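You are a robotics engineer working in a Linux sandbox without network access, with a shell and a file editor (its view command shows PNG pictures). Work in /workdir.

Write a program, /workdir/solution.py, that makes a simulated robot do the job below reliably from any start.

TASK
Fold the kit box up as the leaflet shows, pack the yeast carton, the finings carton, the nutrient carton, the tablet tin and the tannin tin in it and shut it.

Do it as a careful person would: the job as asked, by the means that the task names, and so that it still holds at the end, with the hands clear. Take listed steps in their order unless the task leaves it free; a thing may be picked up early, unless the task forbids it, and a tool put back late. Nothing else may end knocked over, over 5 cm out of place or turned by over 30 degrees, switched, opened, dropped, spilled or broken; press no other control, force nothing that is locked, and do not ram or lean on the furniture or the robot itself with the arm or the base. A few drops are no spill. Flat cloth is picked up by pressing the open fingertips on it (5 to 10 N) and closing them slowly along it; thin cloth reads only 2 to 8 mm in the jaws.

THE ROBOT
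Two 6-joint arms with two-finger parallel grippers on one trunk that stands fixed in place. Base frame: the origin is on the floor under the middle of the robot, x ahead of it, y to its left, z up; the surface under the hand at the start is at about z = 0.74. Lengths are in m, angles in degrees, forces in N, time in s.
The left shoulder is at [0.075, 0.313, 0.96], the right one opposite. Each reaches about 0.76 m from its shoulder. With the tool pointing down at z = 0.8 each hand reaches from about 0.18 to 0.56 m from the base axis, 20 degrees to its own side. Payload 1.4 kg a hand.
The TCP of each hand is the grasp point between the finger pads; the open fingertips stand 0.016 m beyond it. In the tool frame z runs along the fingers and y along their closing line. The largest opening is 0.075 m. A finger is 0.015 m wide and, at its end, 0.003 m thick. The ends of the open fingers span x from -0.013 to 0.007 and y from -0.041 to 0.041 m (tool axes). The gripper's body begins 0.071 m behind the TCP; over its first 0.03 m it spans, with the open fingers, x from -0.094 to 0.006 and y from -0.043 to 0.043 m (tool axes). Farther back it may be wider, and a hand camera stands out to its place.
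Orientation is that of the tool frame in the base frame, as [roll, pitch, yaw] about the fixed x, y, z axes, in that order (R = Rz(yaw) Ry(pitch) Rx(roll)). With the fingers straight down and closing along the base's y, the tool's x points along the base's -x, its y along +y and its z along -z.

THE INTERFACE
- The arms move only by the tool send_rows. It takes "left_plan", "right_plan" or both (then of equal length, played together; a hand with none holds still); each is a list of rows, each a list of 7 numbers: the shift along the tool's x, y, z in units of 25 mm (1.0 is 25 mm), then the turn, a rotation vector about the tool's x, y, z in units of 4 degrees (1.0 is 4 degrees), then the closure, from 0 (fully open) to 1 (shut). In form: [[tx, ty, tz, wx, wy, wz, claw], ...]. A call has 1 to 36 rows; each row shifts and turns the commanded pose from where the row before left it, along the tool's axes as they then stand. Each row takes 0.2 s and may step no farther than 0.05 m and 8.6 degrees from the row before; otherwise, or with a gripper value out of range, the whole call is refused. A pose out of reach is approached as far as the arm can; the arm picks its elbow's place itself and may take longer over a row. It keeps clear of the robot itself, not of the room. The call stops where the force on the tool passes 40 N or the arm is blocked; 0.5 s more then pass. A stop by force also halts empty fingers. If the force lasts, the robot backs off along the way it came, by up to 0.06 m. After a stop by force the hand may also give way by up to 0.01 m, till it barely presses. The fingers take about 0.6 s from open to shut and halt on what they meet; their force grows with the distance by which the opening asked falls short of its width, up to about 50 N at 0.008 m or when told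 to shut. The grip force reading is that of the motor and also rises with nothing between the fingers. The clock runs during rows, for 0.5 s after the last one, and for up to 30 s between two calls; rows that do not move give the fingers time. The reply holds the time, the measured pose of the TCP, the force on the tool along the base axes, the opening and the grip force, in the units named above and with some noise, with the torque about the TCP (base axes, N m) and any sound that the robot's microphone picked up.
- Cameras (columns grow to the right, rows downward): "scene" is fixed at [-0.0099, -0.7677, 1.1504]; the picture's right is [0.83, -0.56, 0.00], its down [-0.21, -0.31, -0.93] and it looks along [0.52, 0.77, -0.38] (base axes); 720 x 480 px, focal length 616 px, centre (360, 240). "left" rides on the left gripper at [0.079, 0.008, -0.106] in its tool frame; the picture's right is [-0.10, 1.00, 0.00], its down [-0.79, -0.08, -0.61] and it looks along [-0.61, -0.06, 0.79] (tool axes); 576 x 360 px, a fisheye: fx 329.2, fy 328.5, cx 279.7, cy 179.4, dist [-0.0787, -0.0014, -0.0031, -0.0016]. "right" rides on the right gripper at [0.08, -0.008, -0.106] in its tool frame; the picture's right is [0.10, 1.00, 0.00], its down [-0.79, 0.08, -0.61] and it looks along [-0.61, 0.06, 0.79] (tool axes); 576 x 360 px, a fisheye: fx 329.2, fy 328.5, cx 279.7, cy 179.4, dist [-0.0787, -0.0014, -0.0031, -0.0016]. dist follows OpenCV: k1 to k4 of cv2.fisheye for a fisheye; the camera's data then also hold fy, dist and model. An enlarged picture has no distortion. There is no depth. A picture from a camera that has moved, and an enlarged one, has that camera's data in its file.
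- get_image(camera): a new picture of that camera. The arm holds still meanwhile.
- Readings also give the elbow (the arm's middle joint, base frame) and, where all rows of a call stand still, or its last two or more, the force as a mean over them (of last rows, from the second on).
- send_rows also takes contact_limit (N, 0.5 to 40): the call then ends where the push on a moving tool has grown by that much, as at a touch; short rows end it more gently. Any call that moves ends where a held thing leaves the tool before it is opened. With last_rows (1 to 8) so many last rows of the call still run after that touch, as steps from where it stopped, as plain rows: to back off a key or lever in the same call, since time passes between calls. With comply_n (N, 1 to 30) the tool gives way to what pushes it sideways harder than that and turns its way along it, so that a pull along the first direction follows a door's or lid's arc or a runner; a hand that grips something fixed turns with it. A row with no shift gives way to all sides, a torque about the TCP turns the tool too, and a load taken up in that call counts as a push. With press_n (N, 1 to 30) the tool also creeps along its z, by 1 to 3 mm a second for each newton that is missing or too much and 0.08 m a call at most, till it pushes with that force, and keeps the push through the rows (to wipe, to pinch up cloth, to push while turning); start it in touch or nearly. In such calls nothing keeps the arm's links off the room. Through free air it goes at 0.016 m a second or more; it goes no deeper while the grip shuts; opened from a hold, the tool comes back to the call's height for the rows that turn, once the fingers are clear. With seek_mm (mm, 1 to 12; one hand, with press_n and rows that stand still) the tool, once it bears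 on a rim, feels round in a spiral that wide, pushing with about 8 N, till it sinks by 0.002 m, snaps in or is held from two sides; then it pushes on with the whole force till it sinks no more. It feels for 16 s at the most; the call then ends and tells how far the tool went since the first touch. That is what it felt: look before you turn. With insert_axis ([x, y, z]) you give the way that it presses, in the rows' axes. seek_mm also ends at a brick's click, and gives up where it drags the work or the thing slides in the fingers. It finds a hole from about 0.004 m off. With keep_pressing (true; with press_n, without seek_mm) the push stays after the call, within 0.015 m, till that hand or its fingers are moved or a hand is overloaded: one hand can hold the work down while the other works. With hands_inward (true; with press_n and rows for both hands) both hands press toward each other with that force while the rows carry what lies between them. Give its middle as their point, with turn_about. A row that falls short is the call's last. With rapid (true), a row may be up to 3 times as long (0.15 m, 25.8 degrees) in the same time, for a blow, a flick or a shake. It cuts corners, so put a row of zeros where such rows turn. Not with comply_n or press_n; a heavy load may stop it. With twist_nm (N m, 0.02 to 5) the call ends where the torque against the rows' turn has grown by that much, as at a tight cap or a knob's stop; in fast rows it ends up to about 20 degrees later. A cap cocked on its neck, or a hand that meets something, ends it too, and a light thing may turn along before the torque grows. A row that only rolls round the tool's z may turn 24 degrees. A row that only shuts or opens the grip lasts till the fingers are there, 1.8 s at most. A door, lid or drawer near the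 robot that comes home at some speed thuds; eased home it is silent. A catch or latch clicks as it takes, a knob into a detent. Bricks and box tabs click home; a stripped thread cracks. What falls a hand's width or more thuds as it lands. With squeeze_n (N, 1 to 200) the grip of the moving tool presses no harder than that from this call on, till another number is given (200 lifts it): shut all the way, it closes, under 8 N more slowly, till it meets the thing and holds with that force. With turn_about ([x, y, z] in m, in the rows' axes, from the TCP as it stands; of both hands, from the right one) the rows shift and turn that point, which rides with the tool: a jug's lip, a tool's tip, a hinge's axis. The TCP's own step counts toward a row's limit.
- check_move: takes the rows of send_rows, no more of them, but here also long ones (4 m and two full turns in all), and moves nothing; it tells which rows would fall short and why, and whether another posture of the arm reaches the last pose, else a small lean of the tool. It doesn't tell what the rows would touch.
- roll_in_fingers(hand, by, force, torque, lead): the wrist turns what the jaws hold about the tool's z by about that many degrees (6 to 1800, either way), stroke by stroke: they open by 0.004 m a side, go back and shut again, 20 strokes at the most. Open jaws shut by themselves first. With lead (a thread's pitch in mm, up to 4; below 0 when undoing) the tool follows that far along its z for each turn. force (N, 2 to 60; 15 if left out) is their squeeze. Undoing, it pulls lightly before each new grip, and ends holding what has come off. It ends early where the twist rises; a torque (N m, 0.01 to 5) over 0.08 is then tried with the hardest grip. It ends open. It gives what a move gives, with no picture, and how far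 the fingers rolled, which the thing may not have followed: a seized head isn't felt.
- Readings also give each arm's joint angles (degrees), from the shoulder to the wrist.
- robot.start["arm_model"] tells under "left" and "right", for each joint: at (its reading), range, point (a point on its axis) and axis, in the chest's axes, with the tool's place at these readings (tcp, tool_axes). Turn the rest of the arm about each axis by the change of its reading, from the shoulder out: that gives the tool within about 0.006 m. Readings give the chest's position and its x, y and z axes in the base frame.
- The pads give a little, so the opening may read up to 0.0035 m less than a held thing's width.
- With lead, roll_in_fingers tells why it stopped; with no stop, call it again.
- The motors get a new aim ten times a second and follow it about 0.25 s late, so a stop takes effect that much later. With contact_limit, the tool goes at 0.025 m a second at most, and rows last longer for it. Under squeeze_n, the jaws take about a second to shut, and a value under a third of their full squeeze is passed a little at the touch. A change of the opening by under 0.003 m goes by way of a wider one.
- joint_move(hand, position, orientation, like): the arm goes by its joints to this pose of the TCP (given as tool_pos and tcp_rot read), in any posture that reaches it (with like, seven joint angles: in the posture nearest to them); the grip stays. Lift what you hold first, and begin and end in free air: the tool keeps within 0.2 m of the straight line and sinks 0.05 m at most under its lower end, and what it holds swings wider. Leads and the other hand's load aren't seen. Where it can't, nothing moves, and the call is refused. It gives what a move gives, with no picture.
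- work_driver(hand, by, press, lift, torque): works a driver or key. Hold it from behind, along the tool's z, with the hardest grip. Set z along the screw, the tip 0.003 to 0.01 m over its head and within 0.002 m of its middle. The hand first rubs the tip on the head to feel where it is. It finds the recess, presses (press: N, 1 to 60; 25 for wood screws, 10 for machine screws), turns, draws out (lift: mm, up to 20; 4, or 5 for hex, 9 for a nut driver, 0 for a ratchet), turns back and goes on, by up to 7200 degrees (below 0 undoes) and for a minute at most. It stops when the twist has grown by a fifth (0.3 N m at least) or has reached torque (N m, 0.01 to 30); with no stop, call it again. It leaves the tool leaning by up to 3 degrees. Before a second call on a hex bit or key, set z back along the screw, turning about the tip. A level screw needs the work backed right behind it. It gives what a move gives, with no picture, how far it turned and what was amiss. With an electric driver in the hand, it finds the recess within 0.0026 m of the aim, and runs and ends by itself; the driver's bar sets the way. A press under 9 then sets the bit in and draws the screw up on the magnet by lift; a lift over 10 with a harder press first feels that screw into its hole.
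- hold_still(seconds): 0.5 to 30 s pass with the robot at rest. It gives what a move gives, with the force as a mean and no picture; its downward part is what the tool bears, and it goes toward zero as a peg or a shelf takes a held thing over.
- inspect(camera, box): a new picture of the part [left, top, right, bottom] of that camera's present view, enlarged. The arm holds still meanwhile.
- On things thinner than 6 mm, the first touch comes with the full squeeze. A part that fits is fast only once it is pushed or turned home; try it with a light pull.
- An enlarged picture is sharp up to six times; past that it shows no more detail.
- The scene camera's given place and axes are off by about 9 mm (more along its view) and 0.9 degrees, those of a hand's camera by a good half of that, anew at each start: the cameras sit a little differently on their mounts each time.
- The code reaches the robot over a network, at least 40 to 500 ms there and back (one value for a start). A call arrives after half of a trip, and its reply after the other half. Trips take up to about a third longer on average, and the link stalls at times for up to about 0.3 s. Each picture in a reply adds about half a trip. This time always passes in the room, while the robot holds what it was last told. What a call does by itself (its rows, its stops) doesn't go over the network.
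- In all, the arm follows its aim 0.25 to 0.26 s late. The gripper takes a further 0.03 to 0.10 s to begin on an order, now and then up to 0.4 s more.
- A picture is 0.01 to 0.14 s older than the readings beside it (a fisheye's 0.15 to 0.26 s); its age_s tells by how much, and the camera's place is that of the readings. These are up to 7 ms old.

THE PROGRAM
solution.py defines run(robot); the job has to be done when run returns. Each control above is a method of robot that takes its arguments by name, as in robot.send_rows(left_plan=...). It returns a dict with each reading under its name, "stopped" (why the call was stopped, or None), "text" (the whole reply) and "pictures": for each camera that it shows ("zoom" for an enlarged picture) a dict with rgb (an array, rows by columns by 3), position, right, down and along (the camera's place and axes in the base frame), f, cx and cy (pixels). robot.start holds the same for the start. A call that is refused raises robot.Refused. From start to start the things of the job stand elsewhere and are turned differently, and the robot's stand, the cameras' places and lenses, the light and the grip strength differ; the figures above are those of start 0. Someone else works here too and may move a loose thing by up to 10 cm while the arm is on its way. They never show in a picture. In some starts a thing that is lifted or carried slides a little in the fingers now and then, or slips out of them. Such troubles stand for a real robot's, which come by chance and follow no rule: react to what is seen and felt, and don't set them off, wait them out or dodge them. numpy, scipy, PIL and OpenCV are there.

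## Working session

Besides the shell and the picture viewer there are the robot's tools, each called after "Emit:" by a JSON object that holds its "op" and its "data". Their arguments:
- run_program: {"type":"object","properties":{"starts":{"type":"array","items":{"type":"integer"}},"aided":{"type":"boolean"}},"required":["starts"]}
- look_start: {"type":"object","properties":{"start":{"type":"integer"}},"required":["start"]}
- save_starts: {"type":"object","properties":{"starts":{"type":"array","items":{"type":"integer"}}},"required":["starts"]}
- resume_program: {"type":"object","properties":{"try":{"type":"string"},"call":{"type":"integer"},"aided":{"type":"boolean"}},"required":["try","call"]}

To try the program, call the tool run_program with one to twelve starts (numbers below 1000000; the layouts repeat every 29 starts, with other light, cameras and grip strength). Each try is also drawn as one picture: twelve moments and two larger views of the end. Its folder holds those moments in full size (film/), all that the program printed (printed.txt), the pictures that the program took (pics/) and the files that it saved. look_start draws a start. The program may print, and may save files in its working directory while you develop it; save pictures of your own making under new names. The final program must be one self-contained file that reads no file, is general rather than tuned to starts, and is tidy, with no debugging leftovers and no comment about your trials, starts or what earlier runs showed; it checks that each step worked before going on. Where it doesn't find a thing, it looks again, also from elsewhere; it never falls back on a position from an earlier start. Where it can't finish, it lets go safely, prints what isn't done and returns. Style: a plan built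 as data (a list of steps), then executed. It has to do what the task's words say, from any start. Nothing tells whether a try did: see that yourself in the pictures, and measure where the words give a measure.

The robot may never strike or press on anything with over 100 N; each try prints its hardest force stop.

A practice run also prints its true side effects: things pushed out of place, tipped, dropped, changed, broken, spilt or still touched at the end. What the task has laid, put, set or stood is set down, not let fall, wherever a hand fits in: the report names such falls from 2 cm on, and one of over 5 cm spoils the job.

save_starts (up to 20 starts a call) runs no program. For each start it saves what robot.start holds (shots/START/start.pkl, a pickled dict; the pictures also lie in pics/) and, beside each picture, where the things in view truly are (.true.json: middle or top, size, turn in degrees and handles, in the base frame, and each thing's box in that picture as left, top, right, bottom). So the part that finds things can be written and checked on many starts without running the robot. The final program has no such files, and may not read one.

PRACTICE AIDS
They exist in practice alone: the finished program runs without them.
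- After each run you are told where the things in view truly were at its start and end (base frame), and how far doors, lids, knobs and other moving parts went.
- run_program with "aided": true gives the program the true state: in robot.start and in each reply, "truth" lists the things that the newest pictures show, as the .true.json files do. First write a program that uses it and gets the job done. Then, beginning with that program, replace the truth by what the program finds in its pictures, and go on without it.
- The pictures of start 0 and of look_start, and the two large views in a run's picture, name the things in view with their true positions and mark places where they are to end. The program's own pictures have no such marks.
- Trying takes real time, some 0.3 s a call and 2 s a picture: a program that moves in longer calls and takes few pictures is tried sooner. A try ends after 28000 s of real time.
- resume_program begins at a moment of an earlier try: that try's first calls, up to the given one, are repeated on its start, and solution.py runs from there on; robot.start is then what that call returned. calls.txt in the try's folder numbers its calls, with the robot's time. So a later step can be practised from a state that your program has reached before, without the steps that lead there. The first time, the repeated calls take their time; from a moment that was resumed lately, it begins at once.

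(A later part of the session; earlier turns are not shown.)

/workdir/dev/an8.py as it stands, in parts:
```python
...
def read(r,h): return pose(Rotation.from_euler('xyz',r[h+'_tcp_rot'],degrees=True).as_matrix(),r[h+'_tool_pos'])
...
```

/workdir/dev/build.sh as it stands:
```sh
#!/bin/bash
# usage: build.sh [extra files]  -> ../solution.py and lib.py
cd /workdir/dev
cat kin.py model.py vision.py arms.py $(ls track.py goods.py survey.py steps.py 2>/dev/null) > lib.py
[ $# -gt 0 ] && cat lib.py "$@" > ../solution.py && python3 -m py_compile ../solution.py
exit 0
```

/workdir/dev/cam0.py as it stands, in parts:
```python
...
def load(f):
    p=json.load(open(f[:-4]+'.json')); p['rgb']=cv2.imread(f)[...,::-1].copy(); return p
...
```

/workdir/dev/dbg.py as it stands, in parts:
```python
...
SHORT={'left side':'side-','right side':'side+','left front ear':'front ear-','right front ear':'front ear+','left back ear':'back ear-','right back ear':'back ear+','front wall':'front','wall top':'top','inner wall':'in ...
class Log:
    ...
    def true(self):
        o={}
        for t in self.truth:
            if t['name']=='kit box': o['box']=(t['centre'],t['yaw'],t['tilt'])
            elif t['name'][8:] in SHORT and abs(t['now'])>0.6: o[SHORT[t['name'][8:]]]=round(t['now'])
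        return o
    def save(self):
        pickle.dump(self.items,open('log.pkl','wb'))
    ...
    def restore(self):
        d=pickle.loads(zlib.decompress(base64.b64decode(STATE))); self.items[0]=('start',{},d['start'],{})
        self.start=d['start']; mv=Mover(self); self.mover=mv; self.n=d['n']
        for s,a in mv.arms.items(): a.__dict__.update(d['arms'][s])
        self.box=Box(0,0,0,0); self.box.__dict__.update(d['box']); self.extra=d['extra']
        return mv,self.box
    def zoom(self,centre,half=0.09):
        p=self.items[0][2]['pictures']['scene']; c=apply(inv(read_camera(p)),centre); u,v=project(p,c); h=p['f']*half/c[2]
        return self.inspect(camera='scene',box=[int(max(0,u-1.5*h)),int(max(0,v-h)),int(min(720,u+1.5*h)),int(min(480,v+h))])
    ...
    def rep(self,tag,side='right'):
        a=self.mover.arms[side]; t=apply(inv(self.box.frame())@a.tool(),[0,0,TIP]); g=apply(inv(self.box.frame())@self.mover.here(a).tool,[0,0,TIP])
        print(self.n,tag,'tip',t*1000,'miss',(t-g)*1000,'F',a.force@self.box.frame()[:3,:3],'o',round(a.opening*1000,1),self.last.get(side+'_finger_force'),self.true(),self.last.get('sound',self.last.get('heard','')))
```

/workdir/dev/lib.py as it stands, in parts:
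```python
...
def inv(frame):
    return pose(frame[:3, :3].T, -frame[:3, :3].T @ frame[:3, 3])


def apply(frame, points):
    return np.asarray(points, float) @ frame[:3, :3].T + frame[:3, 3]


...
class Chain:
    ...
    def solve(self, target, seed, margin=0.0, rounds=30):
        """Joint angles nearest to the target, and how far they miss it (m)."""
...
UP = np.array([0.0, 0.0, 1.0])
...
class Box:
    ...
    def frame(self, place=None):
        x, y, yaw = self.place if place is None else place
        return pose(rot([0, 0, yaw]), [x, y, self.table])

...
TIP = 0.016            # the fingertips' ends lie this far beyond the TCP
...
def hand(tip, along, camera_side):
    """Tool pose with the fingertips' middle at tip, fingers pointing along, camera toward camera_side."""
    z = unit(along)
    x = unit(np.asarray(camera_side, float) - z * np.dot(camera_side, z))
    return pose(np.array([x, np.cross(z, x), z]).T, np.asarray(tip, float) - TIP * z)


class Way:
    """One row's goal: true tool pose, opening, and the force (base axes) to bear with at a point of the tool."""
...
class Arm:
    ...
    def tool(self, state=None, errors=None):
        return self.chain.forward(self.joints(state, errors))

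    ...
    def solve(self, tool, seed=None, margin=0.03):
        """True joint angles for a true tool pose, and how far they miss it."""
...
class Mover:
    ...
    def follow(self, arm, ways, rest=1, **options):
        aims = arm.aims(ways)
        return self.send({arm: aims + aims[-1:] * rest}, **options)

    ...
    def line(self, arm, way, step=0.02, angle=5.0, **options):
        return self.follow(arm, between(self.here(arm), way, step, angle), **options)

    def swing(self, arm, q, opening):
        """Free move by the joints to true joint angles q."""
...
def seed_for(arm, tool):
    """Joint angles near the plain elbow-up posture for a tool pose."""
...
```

```bash
cd /workdir; cat dev/dbg.py dev/exp4.py dev/exp5.py; cat dev/mont.py; head -c 600 dev/state.py
```

```text
import pickle, time, base64, zlib
np.set_printoptions(precision=1,suppress=True,linewidth=200)
SHORT={'left side':'side-','right side':'side+','left front ear':'front ear-','right front ear':'front ear+','left back ear':'back ear-','right back ear':'back ear+','front wall':'front','wall top':'top','inner wall':'inner','back wall':'back','lid':'lid','lid flap':'flap','left lid wing':'wing-','right lid wing':'wing+'}
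class Log:
    def __init__(self, robot):
        self.r=robot; self.start=robot.start; self.Refused=robot.Refused; self.items=[]; self.note={}; self.mover=None; self.box=None
        self.items.append(('start',{},self.strip(robot.start),{})); self.truth=robot.start.get('truth',[]); self.n=0; self.last=robot.start
    def strip(self,r):
        o={k:v for k,v in r.items() if k!='pictures'}
        o['pictures']={c:{k:v for k,v in p.items() if k!='rgb'} for c,p in r.get('pictures',{}).items()}
        return o
    def __getattr__(self,n):
        f=getattr(self.r,n)
        def g(**kw):
            r=f(**kw); self.n+=1
            note=dict(self.note)
            if self.mover: note['arms']={s:dict(aim=a.aim.copy(),goal=a.goal.copy(),lean=a.lean.copy(),errors=a.errors.copy(),state=a.state(),camera=a.camera(),tool=a.tool(),opening=a.opening) for s,a in self.mover.arms.items()}
            if self.box: note['box']=(self.box.place.copy(),self.box.table,dict(self.box.angles))
            self.items.append((n,kw,self.strip(r),note))
            if 'truth' in r: self.truth=r['truth']
            if n=='send_rows': self.last=r
            if r.get('stopped'): print('  STOP call',self.n,r['stopped'],'|',r['text'].split('\n')[0][:200])
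            return r
        return g
    def true(self):
        o={}
        for t in self.truth:
            if t['name']=='kit box': o['box']=(t['centre'],t['yaw'],t['tilt'])
            elif t['name'][8:] in SHORT and abs(t['now'])>0.6: o[SHORT[t['name'][8:]]]=round(t['now'])
        return o
    def save(self):
        pickle.dump(self.items,open('log.pkl','wb'))
    def checkpoint(self,name,**extra):
        d=dict(arms={s:{k:v for k,v in a.__dict__.items() if k!='chain'} for s,a in self.mover.arms.items()},box=dict(self.box.__dict__),n=self.n,extra=extra,start={k:v for k,v in self.items[0][2].items()})
        pickle.dump(d,open(f'ck_{name}.pkl','wb')); print('CHECKPOINT',name,'call',self.n)
    def restore(self):
        d=pickle.loads(zlib.decompress(base64.b64decode(STATE))); self.items[0]=('start',{},d['start'],{})
        self.start=d['start']; mv=Mover(self); self.mover=mv; self.n=d['n']
        for s,a in mv.arms.items(): a.__dict__.update(d['arms'][s])
        self.box=Box(0,0,0,0); self.box.__dict__.update(d['box']); self.extra=d['extra']
        return mv,self.box
    def zoom(self,centre,half=0.09):
        p=self.items[0][2]['pictures']['scene']; c=apply(inv(read_camera(p)),centre); u,v=project(p,c); h=p['f']*half/c[2]
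        return self.inspect(camera='scene',box=[int(max(0,u-1.5*h)),int(max(0,v-h)),int(min(720,u+1.5*h)),int(min(480,v+h))])
    def usetruth(self):
        for t in self.truth:
            if t['name'][8:] in SHORT: self.box.angles[SHORT[t['name'][8:]]]=t['now']
    def rep(self,tag,side='right'):
        a=self.mover.arms[side]; t=apply(inv(self.box.frame())@a.tool(),[0,0,TIP]); g=apply(inv(self.box.frame())@self.mover.here(a).tool,[0,0,TIP])
        print(self.n,tag,'tip',t*1000,'miss',(t-g)*1000,'F',a.force@self.box.frame()[:3,:3],'o',round(a.opening*1000,1),self.last.get(side+'_finger_force'),self.true(),self.last.get('sound',self.last.get('heard','')))
def run(robot):
    robot=Log(robot); mv=Mover(robot); robot.mover=mv
    b=[t for t in robot.truth if t['name']=='kit box'][0]
    box=Box(*b['centre'][:2],np.radians(b['yaw']),0.74); robot.box=box
    sv=Survey(mv,box); arm=mv.arms['right']; left=mv.arms['left']
    q=left.joints(); q[0]=np.radians(-40); mv.swing(left,q,FULL_OPENING)
    for q in sv.poses(arm,14):
        mv.swing(arm,q,FULL_OPENING); sv.look(arm)
    print('err',np.degrees(arm.errors[:18]),arm.errors[18:21]*1000,np.degrees(arm.errors[21:]),'scatter',np.array(sv.scatter(arm))*1000)
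    print('box',box.place[:2]*1000,np.degrees(box.place[2]),box.table,b['centre'],b['yaw'], 'fric',np.degrees(arm.friction))
    B=box.frame()
    P=lambda x,y,z,F=0:Way(hand(apply(B,[x,y,z]),[0,0,-1],[-1,0,0]),0.0,[0,0,-F])
    mv.swing(arm,arm.solve(P(0,0,.06).tool,seed_for(arm,P(0,0,.06).tool))[0],0.0); robot.rep('hover')
    robot.get_image(camera='scene')
    robot.checkpoint('cal')
    mv.line(arm,P(0,0,.015),0.01); robot.rep('15'); mv.trim(arm); robot.rep('trim')
    for z in (.010,.006,.004,.002,0):
        mv.line(arm,P(0,0,z),rest=3); robot.rep(z)
    for F in (3,6,12):
        mv.line(arm,P(0,0,.003,F),rest=3); robot.rep(F); print(np.degrees(arm.aim-arm.read),robot.last['right_torque'])
    robot.zoom(apply(B,[0,0,.02]),.04)
    mv.line(arm,P(0,0,.02),.005); robot.rep('up'); mv.trim(arm); robot.rep('trim')
    for p in ((.02,0,.02),(.02,.02,.02),(.015,.02,.02),(.015,.017,.02),(0,0,.04)):
        mv.line(arm,P(*p),.005); robot.rep(p); mv.trim(arm); robot.rep('trim')
    mv.reseat(arm,robot.last); print(robot.items[-1][2]['text'][:300]); robot.rep('reseat')
    mv.line(arm,P(0,0,.06),.005); robot.rep('after'); print(np.degrees(arm.aim-arm.read))
    robot.save()
def pinch(B,P,out,theta,opening,cam,F=0):
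    """inner finger's outer corner at P"""
    t=np.radians(theta); out=np.array(out,float); y=np.cos(t)*out+np.sin(t)*UP; z=np.sin(t)*out-np.cos(t)*UP
    T=hand(np.array(P)+(opening/2+.003)*y,z,cam); s=np.sign(T[:3,1]@y)
    return Way(B@T,opening,[0,0,-F],[0,-s*(opening/2+.002),TIP])
def run(robot):
    robot=Log(robot); mv,box=robot.restore(); arm=mv.arms['right']; B=box.frame()
    out=[1,0,0]; cam=[0,1,0]; C=apply(B,[.12,0,.03])
    W=lambda u,z,th,o,F=0:pinch(B,[u,0,z],out,th,o,cam,F)
    w=W(.084,.05,-3,.068); q,e=arm.solve(w.tool,seed_for(arm,w.tool)); print(e,np.degrees(q))
    mv.swing(arm,q,w.opening); robot.rep('hover')
    mv.line(arm,W(.084,.006,-3,.068),.008); robot.rep('low')
    w=W(.084,.002,-3,.068,8); w.at=np.array([0,0,TIP]); mv.line(arm,w,.002,rest=2); robot.rep('press'); robot.zoom(C,.06)
    ws=[W(.084+k*.0016,.0025,-3,.068-k*.0028,8) for k in range(1,6)]
    for w in ws: w.at=np.array([0,0,TIP])
    mv.follow(arm,ws); robot.rep('close'); robot.zoom(C,.06)
    for a,b in ((0,15),(15,30),(30,45)):
        mv.follow(arm,[W(.092+th/45*.002,.0025,th,.054-th/45*.004,8) for th in np.linspace(a,b,6)]); robot.rep(b); robot.zoom(C,.06)
    mv.line(arm,W(.094,.0025,45,.075,8),rest=3); robot.rep('open'); robot.zoom(C,.06)
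    robot.hold_still(seconds=5); robot.rep('5s')
    robot.save()
import sys,cv2,numpy as np
def mont(files,cols,out,w=None,gamma=1.0,label=True):
    ims=[]
    for f in files:
        im=cv2.imread(f) if isinstance(f,str) else f
        if w: im=cv2.resize(im,(w,int(im.shape[0]*w/im.shape[1])),interpolation=cv2.INTER_AREA if w<im.shape[1] else cv2.INTER_CUBIC)
        if gamma!=1: im=(255*(im/255.)**gamma).astype(np.uint8)
        if label and isinstance(f,str): cv2.putText(im,f.split('/')[-1][:-4],(4,14),0,0.45,(0,255,255),1)
        ims.append(im)
    H=max(i.shape[0] for i in ims); W=max(i.shape[1] for i in ims); rows=(len(ims)+cols-1)//cols
    o=np.zeros((H*rows,W*cols,3),np.uint8)
    for k,im in enumerate(ims): o[(k//cols)*H:(k//cols)*H+im.shape[0],(k%cols)*W:(k%cols)*W+im.shape[1]]=im
    cv2.imwrite(out,o)
if __name__=='__main__':
    mont(sys.argv[3:],int(sys.argv[1]),'/workdir/pics/m.png',int(sys.argv[2]) or None,0.8)
STATE=b'eJzNWgdYU9fbZ69a66riaButWAcjAVmuE6tyreC2aBGEABeTEBLMkCFKHBTFCAIBxFWLo2oVZ8V9cFC3BVwI1aK4KA4cWAXHd+5MICz79/me3oeH3HvOe97ze3/vOOfcRG2W0ZVrRF5ztX01ZgJ5hEJL3knwMCV1pxCF4lqhqcZMjgtCtZrOUlVEZIxjYIhMjjtGqCRKkUAuF8RoNW0C5XiITKpQylUhSm26VmNOSmo1ltJQSiRd622UoB1hHKxN1E7S9vU29rZI0AptNOahyphInBhiEuahXbKY6jXVGA/Rjhs3bsx7dJH/vI2U2uAlI7g3qkpiS+X34PlRw67dGXsY+FQPTfaMrgMyodeOMeIaUPdHgU/Pvq/BiSf2SaujyqAWDdOYCkQRWqG1sA2BQdhWH0FnpNPKsRTIsu7BtmNvn1GkHwYrYt5Y58+uAwW1neywiBog/W5f1ffdXoNZPidNU+tKKZ2IJYG0GaUUs9VQ3Kf/xu5juPBylzzPP6zdgHCA8EW3rs5wtiKhrPjg82FGJ7vdBZEpR0mlVmFyUYhSJGtMsYm3xY+k6qAaQZ7prBVxIHHk/TG2UzPB
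```

```bash
cd /workdir; cat runs/008_start5/printed.txt; ls runs/008_start5/pics runs/008_start5; ls pics | head -50
```

```text
5.8679976733820084e-08 [ 17.8   7.8 141.3  28.2  91.1 -68.9]
34 hover tip [120.    0.2  48.5] miss [-0.8  0.2  0.4] F [-1.9  0.4 -0.8] o 68.2 0.1 {'box': ([0.402, -0.283, 0.741], 177.0, 0)} 
35 low tip [126.3   2.7   2.5] miss [ 5.6  2.8 -1.5] F [ 0.9 -0.1  3.7] o 68.2 0.2 {'box': ([0.402, -0.283, 0.741], 177.0, 0)} 
36 press tip [126.9   1.7   2.4] miss [6.2 1.8 2.3] F [ 2.2 -1.5 18.6] o 68.0 0.0 {'box': ([0.402, -0.283, 0.741], 177.0, 0)} 
38 close tip [125.2   2.    2. ] miss [3.5 2.1 1.1] F [-1.4 -0.8  6.2] o 54.8 4.4 {'box': ([0.4, -0.283, 0.741], 177.0, 0)} 
40 15 tip [124.1   0.5  11.3] miss [3.3 0.6 1.3] F [ 1.3 -0.3 10.4] o 53.1 0.0 {'box': ([0.4, -0.282, 0.741], 177.0, 0)} 
42 30 tip [119.8   0.2  17.7] miss [1.8 0.3 0.9] F [ 1.9 -0.6  8.8] o 51.3 0.1 {'box': ([0.4, -0.282, 0.741], 177.0, 0)} 
44 45 tip [114.6  -0.1  22.8] miss [ 0.9 -0.   0.7] F [1.5 0.6 7.8] o 50.2 0.1 {'box': ([0.399, -0.282, 0.741], 177.0, 0)} 
46 open tip [122.3   0.1  30.3] miss [-0.2  0.2 -0.7] F [-2.6  1.4  6.9] o 74.4 0.0 {'box': ([0.399, -0.282, 0.741], 177.0, 0)} 
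48 5s tip [122.3   0.1  30.3] miss [-0.2  0.2 -0.7] F [-2.6  1.4  6.9] o 74.4 0.0 {'box': ([0.399, -0.282, 0.741], 177.0, 0)} 
runs/008_start5:
calls.txt
film
film.png
log.pkl
pics
printed.txt
solution.py

runs/008_start5/pics:
044_scene.json
044_scene.png
049_zoom.json
049_zoom.png
051_zoom.json
051_zoom.png
054_zoom.json
054_zoom.png
056_zoom.json
056_zoom.png
059_zoom.json
059_zoom.png
061_zoom.json
061_zoom.png
blank0.png
m.png
m1.png
m2.png
```

View /workdir/start0/pics/000_scene.png

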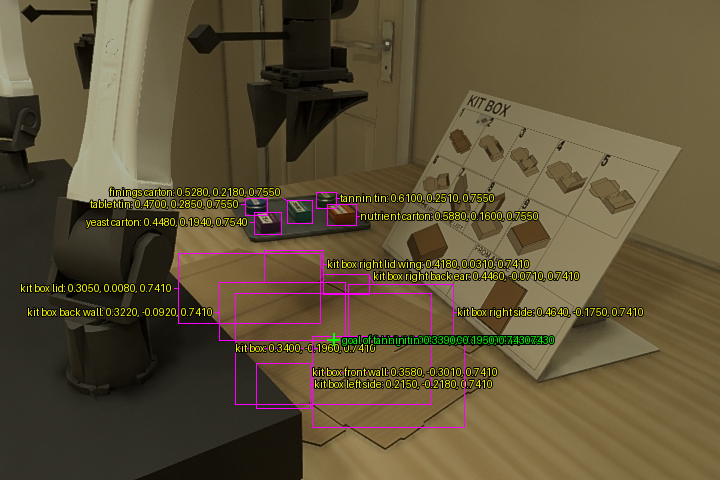

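```bash
cd /workdir; python3 dev/mont.py 3 520 runs/008_start5/pics/0{49,51,54,56,59,61}_zoom.png; python3 -c "
import pickle
L=pickle.load(open('runs/008_start5/log.pkl','rb'))
print(L[3][2]['text'][:1500])
for t in L[3][2]['truth']: print(t)
" | cut -c1-330 | head -60
```

```text
clock: 75.3
left_tool_pos: [0.2432, 0.4793, 0.9791]
left_tcp_rot: [-179.5, -1.3, -164.4]
left_ft_force: [0.4, -0.6, -0.1]
left_mean force: [-0.28, 0.09, 0.29]
left_torque: [-0.02, 0.02, -0.05]
left_opening: 0.075
left_finger_force: 0.0
left_joint angles: [-40.3, 6.4, 0.0, 98.3, 76.7, 90.1, -24.6]
left_elbow: [0.0977, 0.3305, 1.2201]
right_tool_pos: [0.278, -0.2777, 0.7566]
right_tcp_rot: [178.1, -2.5, -88.5]
right_ft_force: [-2.4, 2.3, 19.6]
right_mean force: [-2.11, 1.66, 18.59]
right_torque: [0.14, -0.19, -0.18]
right_opening: 0.068
right_finger_force: 0.0
right_joint angles: [18.3, 18.9, 0.0, 143.4, 20.2, 91.9, -73.1]
right_elbow: [0.1585, -0.2655, 1.211]
right joints allow a turn about the tool's z of: [210.0, -40.0]
chest position: [-0.0002, 0.0003, 0.9599]
chest axes: [[1.0, 0.0, 0.0002], [0.0, 1.0, -0.0002], [-0.0002, 0.0002, 1.0]]
{'name': 'kit box', 'centre': [0.402, -0.283, 0.741], 'size': [0.203, 0.163, 0.003], 'yaw': 177.0, 'tilt': 0, 'foot_top_z': [0.74, 0.743]}
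{'name': 'yeast carton', 'centre': [0.449, 0.094, 0.754], 'size': [0.055, 0.036, 0.02], 'yaw': -105.0, 'tilt': 0, 'foot_top_z': [0.744, 0.764]}
{'name': 'kit box inside', 'top': [0.402, -0.285, 0.743], 'size': [0.176, 0.126], 'yaw': 177.0}
{'name': 'finings carton', 'centre': [0.369, 0.073, 0.755], 'size': [0.07, 0.03, 0.022], 'yaw': -105.0, 'tilt': 0, 'foot_top_z': [0.744, 0.766]}
{'name': 'nutrient carton', 'centre': [0.311, 0.132, 0.755], 'size': [0.05, 0.04, 0.022], 'yaw': -105.0, 'tilt': 0, 'foot_top_z': [0.744, 0.766]}
{'name': 'tablet tin', 'centre': [0.425, 0.004, 0.755], 'size': [0.04, 0.04, 0.022], 'yaw': -105.0, 'tilt': 0, 'foot_top_z': [0.744, 0.766]}
{'name': 'tannin tin', 'centre': [0.286, 0.042, 0.755], 'size': [0.04, 0.04, 0.022], 'yaw': -105.0, 'tilt': 0, 'foot_top_z': [0.744, 0.766]}
{'name': 'kit box right side', 'centre': [0.276, -0.275, 0.741], 'moves': 'turns', 'axis': [0.06, 1.0, 0.0], 'pivot': [0.301, -0.277, 0.741], 'now': 0.0, 'shut_open': [90.0, 0.0]}
{'name': 'kit box right back ear', 'centre': [0.27, -0.381, 0.741], 'handles': [[0.273, -0.402, 0.742]], 'moves': 'turns', 'axis': [-1.0, 0.06, 0.0], 'pivot': [0.271, -0.354, 0.741], 'now': 0.0, 'shut_open': [90.0, 0.0]}
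{'name': 'kit box right front ear', 'centre': [0.283, -0.168, 0.742], 'handles': [[0.288, -0.146, 0.742]], 'moves': 'turns', 'axis': [1.0, -0.06, 0.0], 'pivot': [0.28, -0.197, 0.741], 'now': 0.0, 'shut_open': [90.0, 0.0]}
{'name': 'kit box back wall', 'centre': [0.396, -0.389, 0.741], 'moves': 'turns', 'axis': [-1.0, 0.06, 0.0], 'pivot': [0.397, -0.364, 0.741], 'now': 0.0, 'shut_open': [90.0, 0.0]}
{'name': 'kit box front wall', 'centre': [0.408, -0.177, 0.742], 'moves': 'turns', 'axis': [1.0, -0.06, 0.0], 'pivot': [0.407, -0.202, 0.742], 'now': 0.0, 'shut_open': [90.0, 0.0]}
{'name': 'kit box wall top', 'centre': [0.41, -0.149, 0.742], 'moves': 'turns', 'axis': [1.0, -0.06, 0.0], 'pivot': [0.41, -0.153, 0.742], 'now': -0.0, 'shut_open': [90.0, 0.0]}
{'name': 'kit box inner wall', 'centre': [0.412, -0.122, 0.742], 'handles': [[0.413, -0.106, 0.742]], 'moves': 'turns', 'axis': [1.0, -0.06, 0.0], 'pivot': [0.41, -0.146, 0.742], 'now': -0.0, 'shut_open': [90.0, 0.0]}
{'name': 'kit box right lid wing', 'centre': [0.274, -0.486, 0.742], 'handles': [[0.259, -0.497, 0.742]], 'moves': 'turns', 'axis': [0.06, 1.0, 0.0], 'pivot': [0.293, -0.484, 0.742], 'now': 0.0, 'shut_open': [90.0, 0.0]}
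{'name': 'kit box lid', 'centre': [0.39, -0.49, 0.742], 'moves': 'turns', 'axis': [-1.0, 0.06, 0.0], 'pivot': [0.394, -0.413, 0.742], 'now': -0.0, 'shut_open': [90.0, 0.0]}
```

View /workdir/pics/m.png

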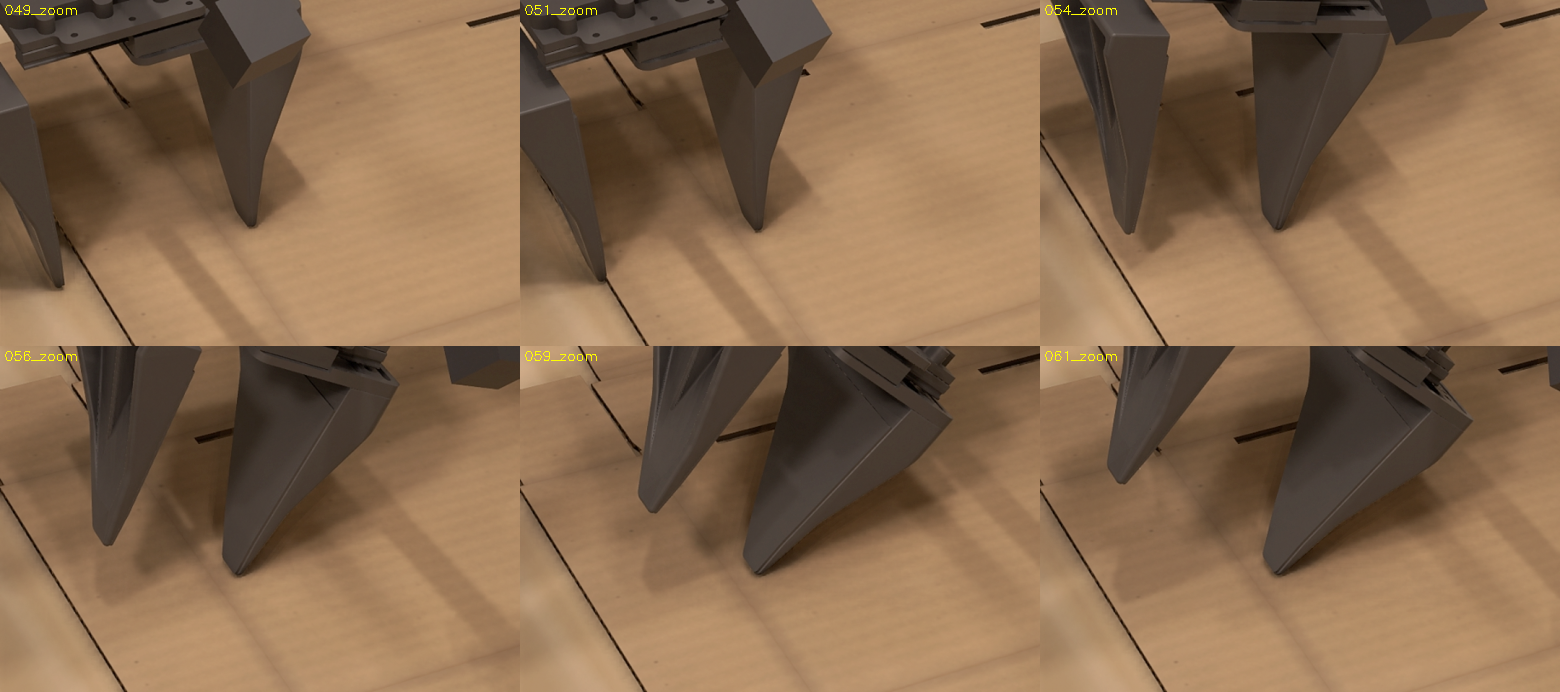

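```bash
cd /workdir/dev; python3 - <<'E'
s=open('dbg.py').read()
s=s.replace("elif t['name'][8:] in SHORT and abs(t['now'])>0.6: o[SHORT[t['name'][8:]]]=round(t['now'])","elif t['name'][8:] in SHORT and abs(t['now'])>0.25: o[SHORT[t['name'][8:]]]=round(t['now'],1)")
s=s.replace("if t['name']=='kit box': o['box']=(t['centre'],t['yaw'],t['tilt'])","if t['name']=='kit box': o['box']=(*[round(c*1000) for c in t['centre']],t['yaw'],t['tilt'])")
s=s.replace("self.true(),self.last.get('sound',self.last.get('heard','')))","str(self.true()).replace(\"'\",''),[l for l in self.last.get('text','').split('\\n') if 'sound' in l or 'hear' in l or 'click' in l] or '')")
s+='''    def ang(self,name):
        return [t['now'] for t in self.truth if SHORT.get(t['name'][8:])==name][0]
    def truebox(self):
        t=[t for t in self.truth if t['name']=='kit box'][0]; return np.array([*t['centre'][:2],np.radians(t['yaw'])])
'''
open('dbg.py','w').write(s)
E
cat > exp6.py <<'E'
def pinch(B,P,out,theta,opening,cam,F=0,share=0.5):
    """inner finger's pad corner at P; share of F on the inner finger"""
    t=np.radians(theta); out=np.array(out,float); y=np.cos(t)*out+np.sin(t)*UP; z=np.sin(t)*out-np.cos(t)*UP
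    T=hand(np.array(P)+(opening/2)*y,z,cam); s=np.sign(T[:3,1]@y)
    return Way(B@T,opening,[0,0,-F],[0,-s*(opening/2)*(2*share-1),TIP])
def run(robot):
    robot=Log(robot); mv,box=robot.restore(); arm=mv.arms['right']; B=box.frame()
    out=[1,0,0]; cam=[0,1,0]; C=apply(B,[.135,0,.015])
    W=lambda u,z,th,o,F=0,s=.5:pinch(B,[u,0,z],out,th,o,cam,F,s)
    w=W(.088,.05,-3,.068); q,e=arm.solve(w.tool,seed_for(arm,w.tool))
    mv.swing(arm,q,w.opening); robot.rep('hover')
    for F,sq in ((20,.003),(30,.005)):
        mv.line(arm,W(.084,.012,-3,.070),.008); robot.rep('low')
        mv.line(arm,W(.084,.003,-3,.070,F,.5),.003,rest=2); robot.rep('press'); robot.zoom(C,.035)
        tip=apply(inv(B)@arm.tool(),[0,0,TIP]); u=tip[0]-.035; o=.150-u
        mv.follow(arm,[W(u,.003,-3,.070+(o-sq-.070)*k/5,F,.6) for k in range(1,6)],rest=3); robot.rep('close'); robot.zoom(C,.035)
        for th in (0,3,6,10,15):
            mv.follow(arm,[W(u,.003,t,o-sq-th*.0001,F,1) for t in (th-2,th-1,th)]); robot.rep(th)
            if th in (3,10): robot.zoom(C,.035)
        if robot.ang('side+')>5: break
        mv.line(arm,W(u,.003,15,.07,5,1)); mv.line(arm,W(.084,.03,-3,.07))
    else:
        robot.save(); return
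    d=.1015-u
    for th in (30,45,60):
        f=lambda t:np.arctan2(.0485*np.sin(np.radians(t)),d+.0485*np.cos(np.radians(t)))
        g=lambda t:np.hypot(.0485*np.sin(np.radians(t)),d+.0485*np.cos(np.radians(t)))
        mv.follow(arm,[W(u,.003,np.degrees(f(t)),g(t)-sq,F*.6,1) for t in np.linspace(th-12,th,4)]); robot.rep(th); robot.zoom(C,.06)
    mv.line(arm,W(u,.003,50,.075,8,1),rest=3); robot.rep('open'); robot.zoom(C,.06)
    robot.hold_still(seconds=5); robot.rep('5s')
    robot.save()
E
./build.sh dbg.py state.py exp6.py
```

```text
(no output)
```

Emit:
{"op": "resume_program", "data": {"try": "007_start5", "call": 33, "aided": true}}

```text
start 5: the program ran to its end; ended at 104 s after 22 calls; force stops 0; side effects: kit box is still touched; picture: runs/009_start5/film.png
truly, at the start (base frame, m): kit box middle [0.402, -0.283, 0.741], turned 177.0 degrees; yeast carton middle [0.449, 0.094, 0.754], turned -105.0 degrees; kit box inside top [0.402, -0.285, 0.743], turned 177.0 degrees; finings carton middle [0.369, 0.073, 0.755], turned -105.0 degrees; nutrient carton middle [0.311, 0.132, 0.755], turned -105.0 degrees; tablet tin middle [0.425, 0.004, 0.755], turned -105.0 degrees; tannin tin middle [0.286, 0.042, 0.755], turned -105.0 degrees; kit box right front ear middle [0.283, -0.168, 0.741], turned to -0.0 degrees (shut 90.0, open 0.0); kit box front wall middle [0.408, -0.177, 0.741], turned to -0.0 degrees (shut 90.0, open 0.0); kit box wall top middle [0.41, -0.149, 0.741], turned to -0.0 degrees (shut 90.0, open 0.0); kit box right side middle [0.276, -0.275, 0.741], turned to 0.0 degrees (shut 90.0, open 0.0); kit box inner wall middle [0.412, -0.122, 0.741], turned to -0.0 degrees (shut 90.0, open 0.0); kit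 box right back ear middle [0.27, -0.381, 0.741], turned to 0.0 degrees (shut 90.0, open 0.0); kit box back wall middle [0.396, -0.389, 0.741], turned to -0.0 degrees (shut 90.0, open 0.0); kit box left front ear middle [0.534, -0.183, 0.741], turned to -0.0 degrees (shut 90.0, open 0.0); kit box left side middle [0.528, -0.29, 0.741], turned to 0.0 degrees (shut 90.0, open 0.0)
truly, at the end (base frame, m): kit box middle [0.397, -0.281, 0.741], turned 177.0 degrees; yeast carton middle [0.449, 0.094, 0.754], turned -105.0 degrees; kit box inside top [0.397, -0.283, 0.743], turned 177.0 degrees; finings carton middle [0.369, 0.073, 0.755], turned -105.0 degrees; nutrient carton middle [0.311, 0.132, 0.755], turned -105.0 degrees; tablet tin middle [0.425, 0.004, 0.755], turned -105.0 degrees; tannin tin middle [0.286, 0.042, 0.755], turned -105.0 degrees; kit box right side middle [0.271, -0.275, 0.744], turned to 5.1 degrees (shut 90.0, open 0.0); kit box right back ear middle [0.266, -0.38, 0.744], turned to 0.3 degrees (shut 90.0, open 0.0); kit box right front ear middle [0.277, -0.167, 0.744], turned to 0.0 degrees (shut 90.0, open 0.0); kit box back wall middle [0.392, -0.387, 0.741], turned to 0.0 degrees (shut 90.0, open 0.0); kit box front wall middle [0.403, -0.175, 0.742], turned to 0.0 degrees (shut 90.0, open 0.0); kit box wall top middle [0.404, -0.147, 0.742], turned to 0.0 degrees (shut 90.0, open 0.0); kit box inner wall middle [0.406, -0.12, 0.742], turned to -0.0 degrees (shut 90.0, open 0.0); kit box right lid wing middle [0.271, -0.485, 0.742], turned to 0.2 degrees (shut 90.0, open 0.0); kit box lid middle [0.387, -0.488, 0.742], turned to -0.0 degrees (shut 90.0, open 0.0)
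truly, parts that move: kit box right front ear turns from 90 (shut) to 0 (open) degrees: -0 at the start, -0 to -0 on the way, 0 at the end; kit box front wall turns from 90 (shut) to 0 (open) degrees: -0 at the start, -0 to -0 on the way, 0 at the end; kit box wall top turns from 90 (shut) to 0 (open) degrees: -0 at the start, -0 to -0 on the way, 0 at the end; kit box right side turns from 90 (shut) to 0 (open) degrees: 0 at the start, 0 to 22 on the way, 5.1 at the end; kit box inner wall turns from 90 (shut) to 0 (open) degrees: -0 at the start, -0 to -0 on the way, -0 at the end; kit box right back ear turns from 90 (shut) to 0 (open) degrees: 0 at the start, 0 to 0.3 on the way, 0.3 at the end; kit box back wall turns from 90 (shut) to 0 (open) degrees: -0 at the start, -0 to 0.1 on the way, 0 at the end; kit box left front ear turns from 90 (shut) to 0 (open) degrees: -0 at the start, -0 to -0 on the way, -0 at the end
34 hover tip [120.4   0.9  48.9] miss [-1.4  1.   0.7] F [-1.8  0.3 -0.8] o 68.2 0.1 {box: (402, -283, 741, 177.0, 0)} 
35 low tip [121.    3.6   9. ] miss [ 2.2  3.7 -1.2] F [ 0.4 -0.5  2. ] o 68.9 0.1 {box: (402, -283, 741, 177.0, 0)} 
36 press tip [129.1   4.8   0.3] miss [10.4  4.9 -0.9] F [ 4.1 -2.3 28.5] o 68.8 0.2 {box: (402, -283, 741, 177.0, 0)} 
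38 close tip [128.3   4.3   1.9] miss [8.1 4.4 0.3] F [ 4.7 -0.9 25. ] o 56.0 16.2 {box: (398, -282, 741, 177.0, 0), side+: 1.4, back ear+: 0.3} 
40 0 tip [128.5   4.5   3.7] miss [8.3 4.6 0.8] F [ 2.2 -0.1 23.8] o 55.9 15.7 {box: (398, -282, 741, 177.0, 0), side+: 5.0, back ear+: 0.3} 
41 3 tip [127.7   4.3   5.3] miss [7.6 4.4 1. ] F [ 2.7  0.4 23.4] o 55.7 14.8 {box: (398, -282, 741, 177.0, 0), side+: 8.2, back ear+: 0.3} 
43 6 tip [126.8   4.    7.1] miss [7.  4.1 1.4] F [ 2.5 -0.1 24.3] o 55.4 13.8 {box: (398, -282, 741, 177.0, 0), side+: 11.8, back ear+: 0.3} 
44 10 tip [126.    3.8   9.3] miss [6.6 3.9 1.9] F [ 2.3  0.2 22.4] o 55.3 11.6 {box: (398, -282, 741, 177.0, 0), side+: 17.0, back ear+: 0.3} 
46 15 tip [125.5   4.   11.3] miss [6.9 4.1 1.8] F [ 1.9  0.5 22.6] o 53.2 10.4 {box: (398, -282, 741, 177.0, 0), side+: 22.0, back ear+: 0.3} 
47 30 tip [123.1   3.   15.5] miss [5.9 3.  1.2] F [ 2.   0.  12.1] o 51.2 0.1 {box: (397, -281, 741, 177.0, 0), side+: 5.1, back ear+: 0.3} 
49 45 tip [118.3   3.1  20.3] miss [4.7 3.1 1.3] F [ 2.4  1.2 12.1] o 50.9 0.1 {box: (397, -281, 741, 177.0, 0), side+: 5.1, back ear+: 0.3} 
51 60 tip [109.4   1.8  18.5] miss [26.8  7.7 23.1] F [ 5.3  1.  16.3] o 47.5 0.0 {box: (397, -281, 741, 177.0, 0), side+: 5.1, back ear+: 0.3} 
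53 open tip [121.5   2.5  32.4] miss [13.6  4.8 12. ] F [-2.3  1.5  6.7] o 74.2 0.2 {box: (397, -281, 741, 177.0, 0), side+: 5.1, back ear+: 0.3} 
55 5s tip [121.5   2.5  32.4] miss [13.6  4.8 12. ] F [-2.3  1.5  6.7] o 74.2 0.2 {box: (397, -281, 741, 177.0, 0), side+: 5.1, back ear+: 0.3}
```

```bash
cd /workdir; python3 dev/mont.py 3 520 $(ls runs/009_start5/pics/*zoom.png | head -6)
```

```text
(no output)
```

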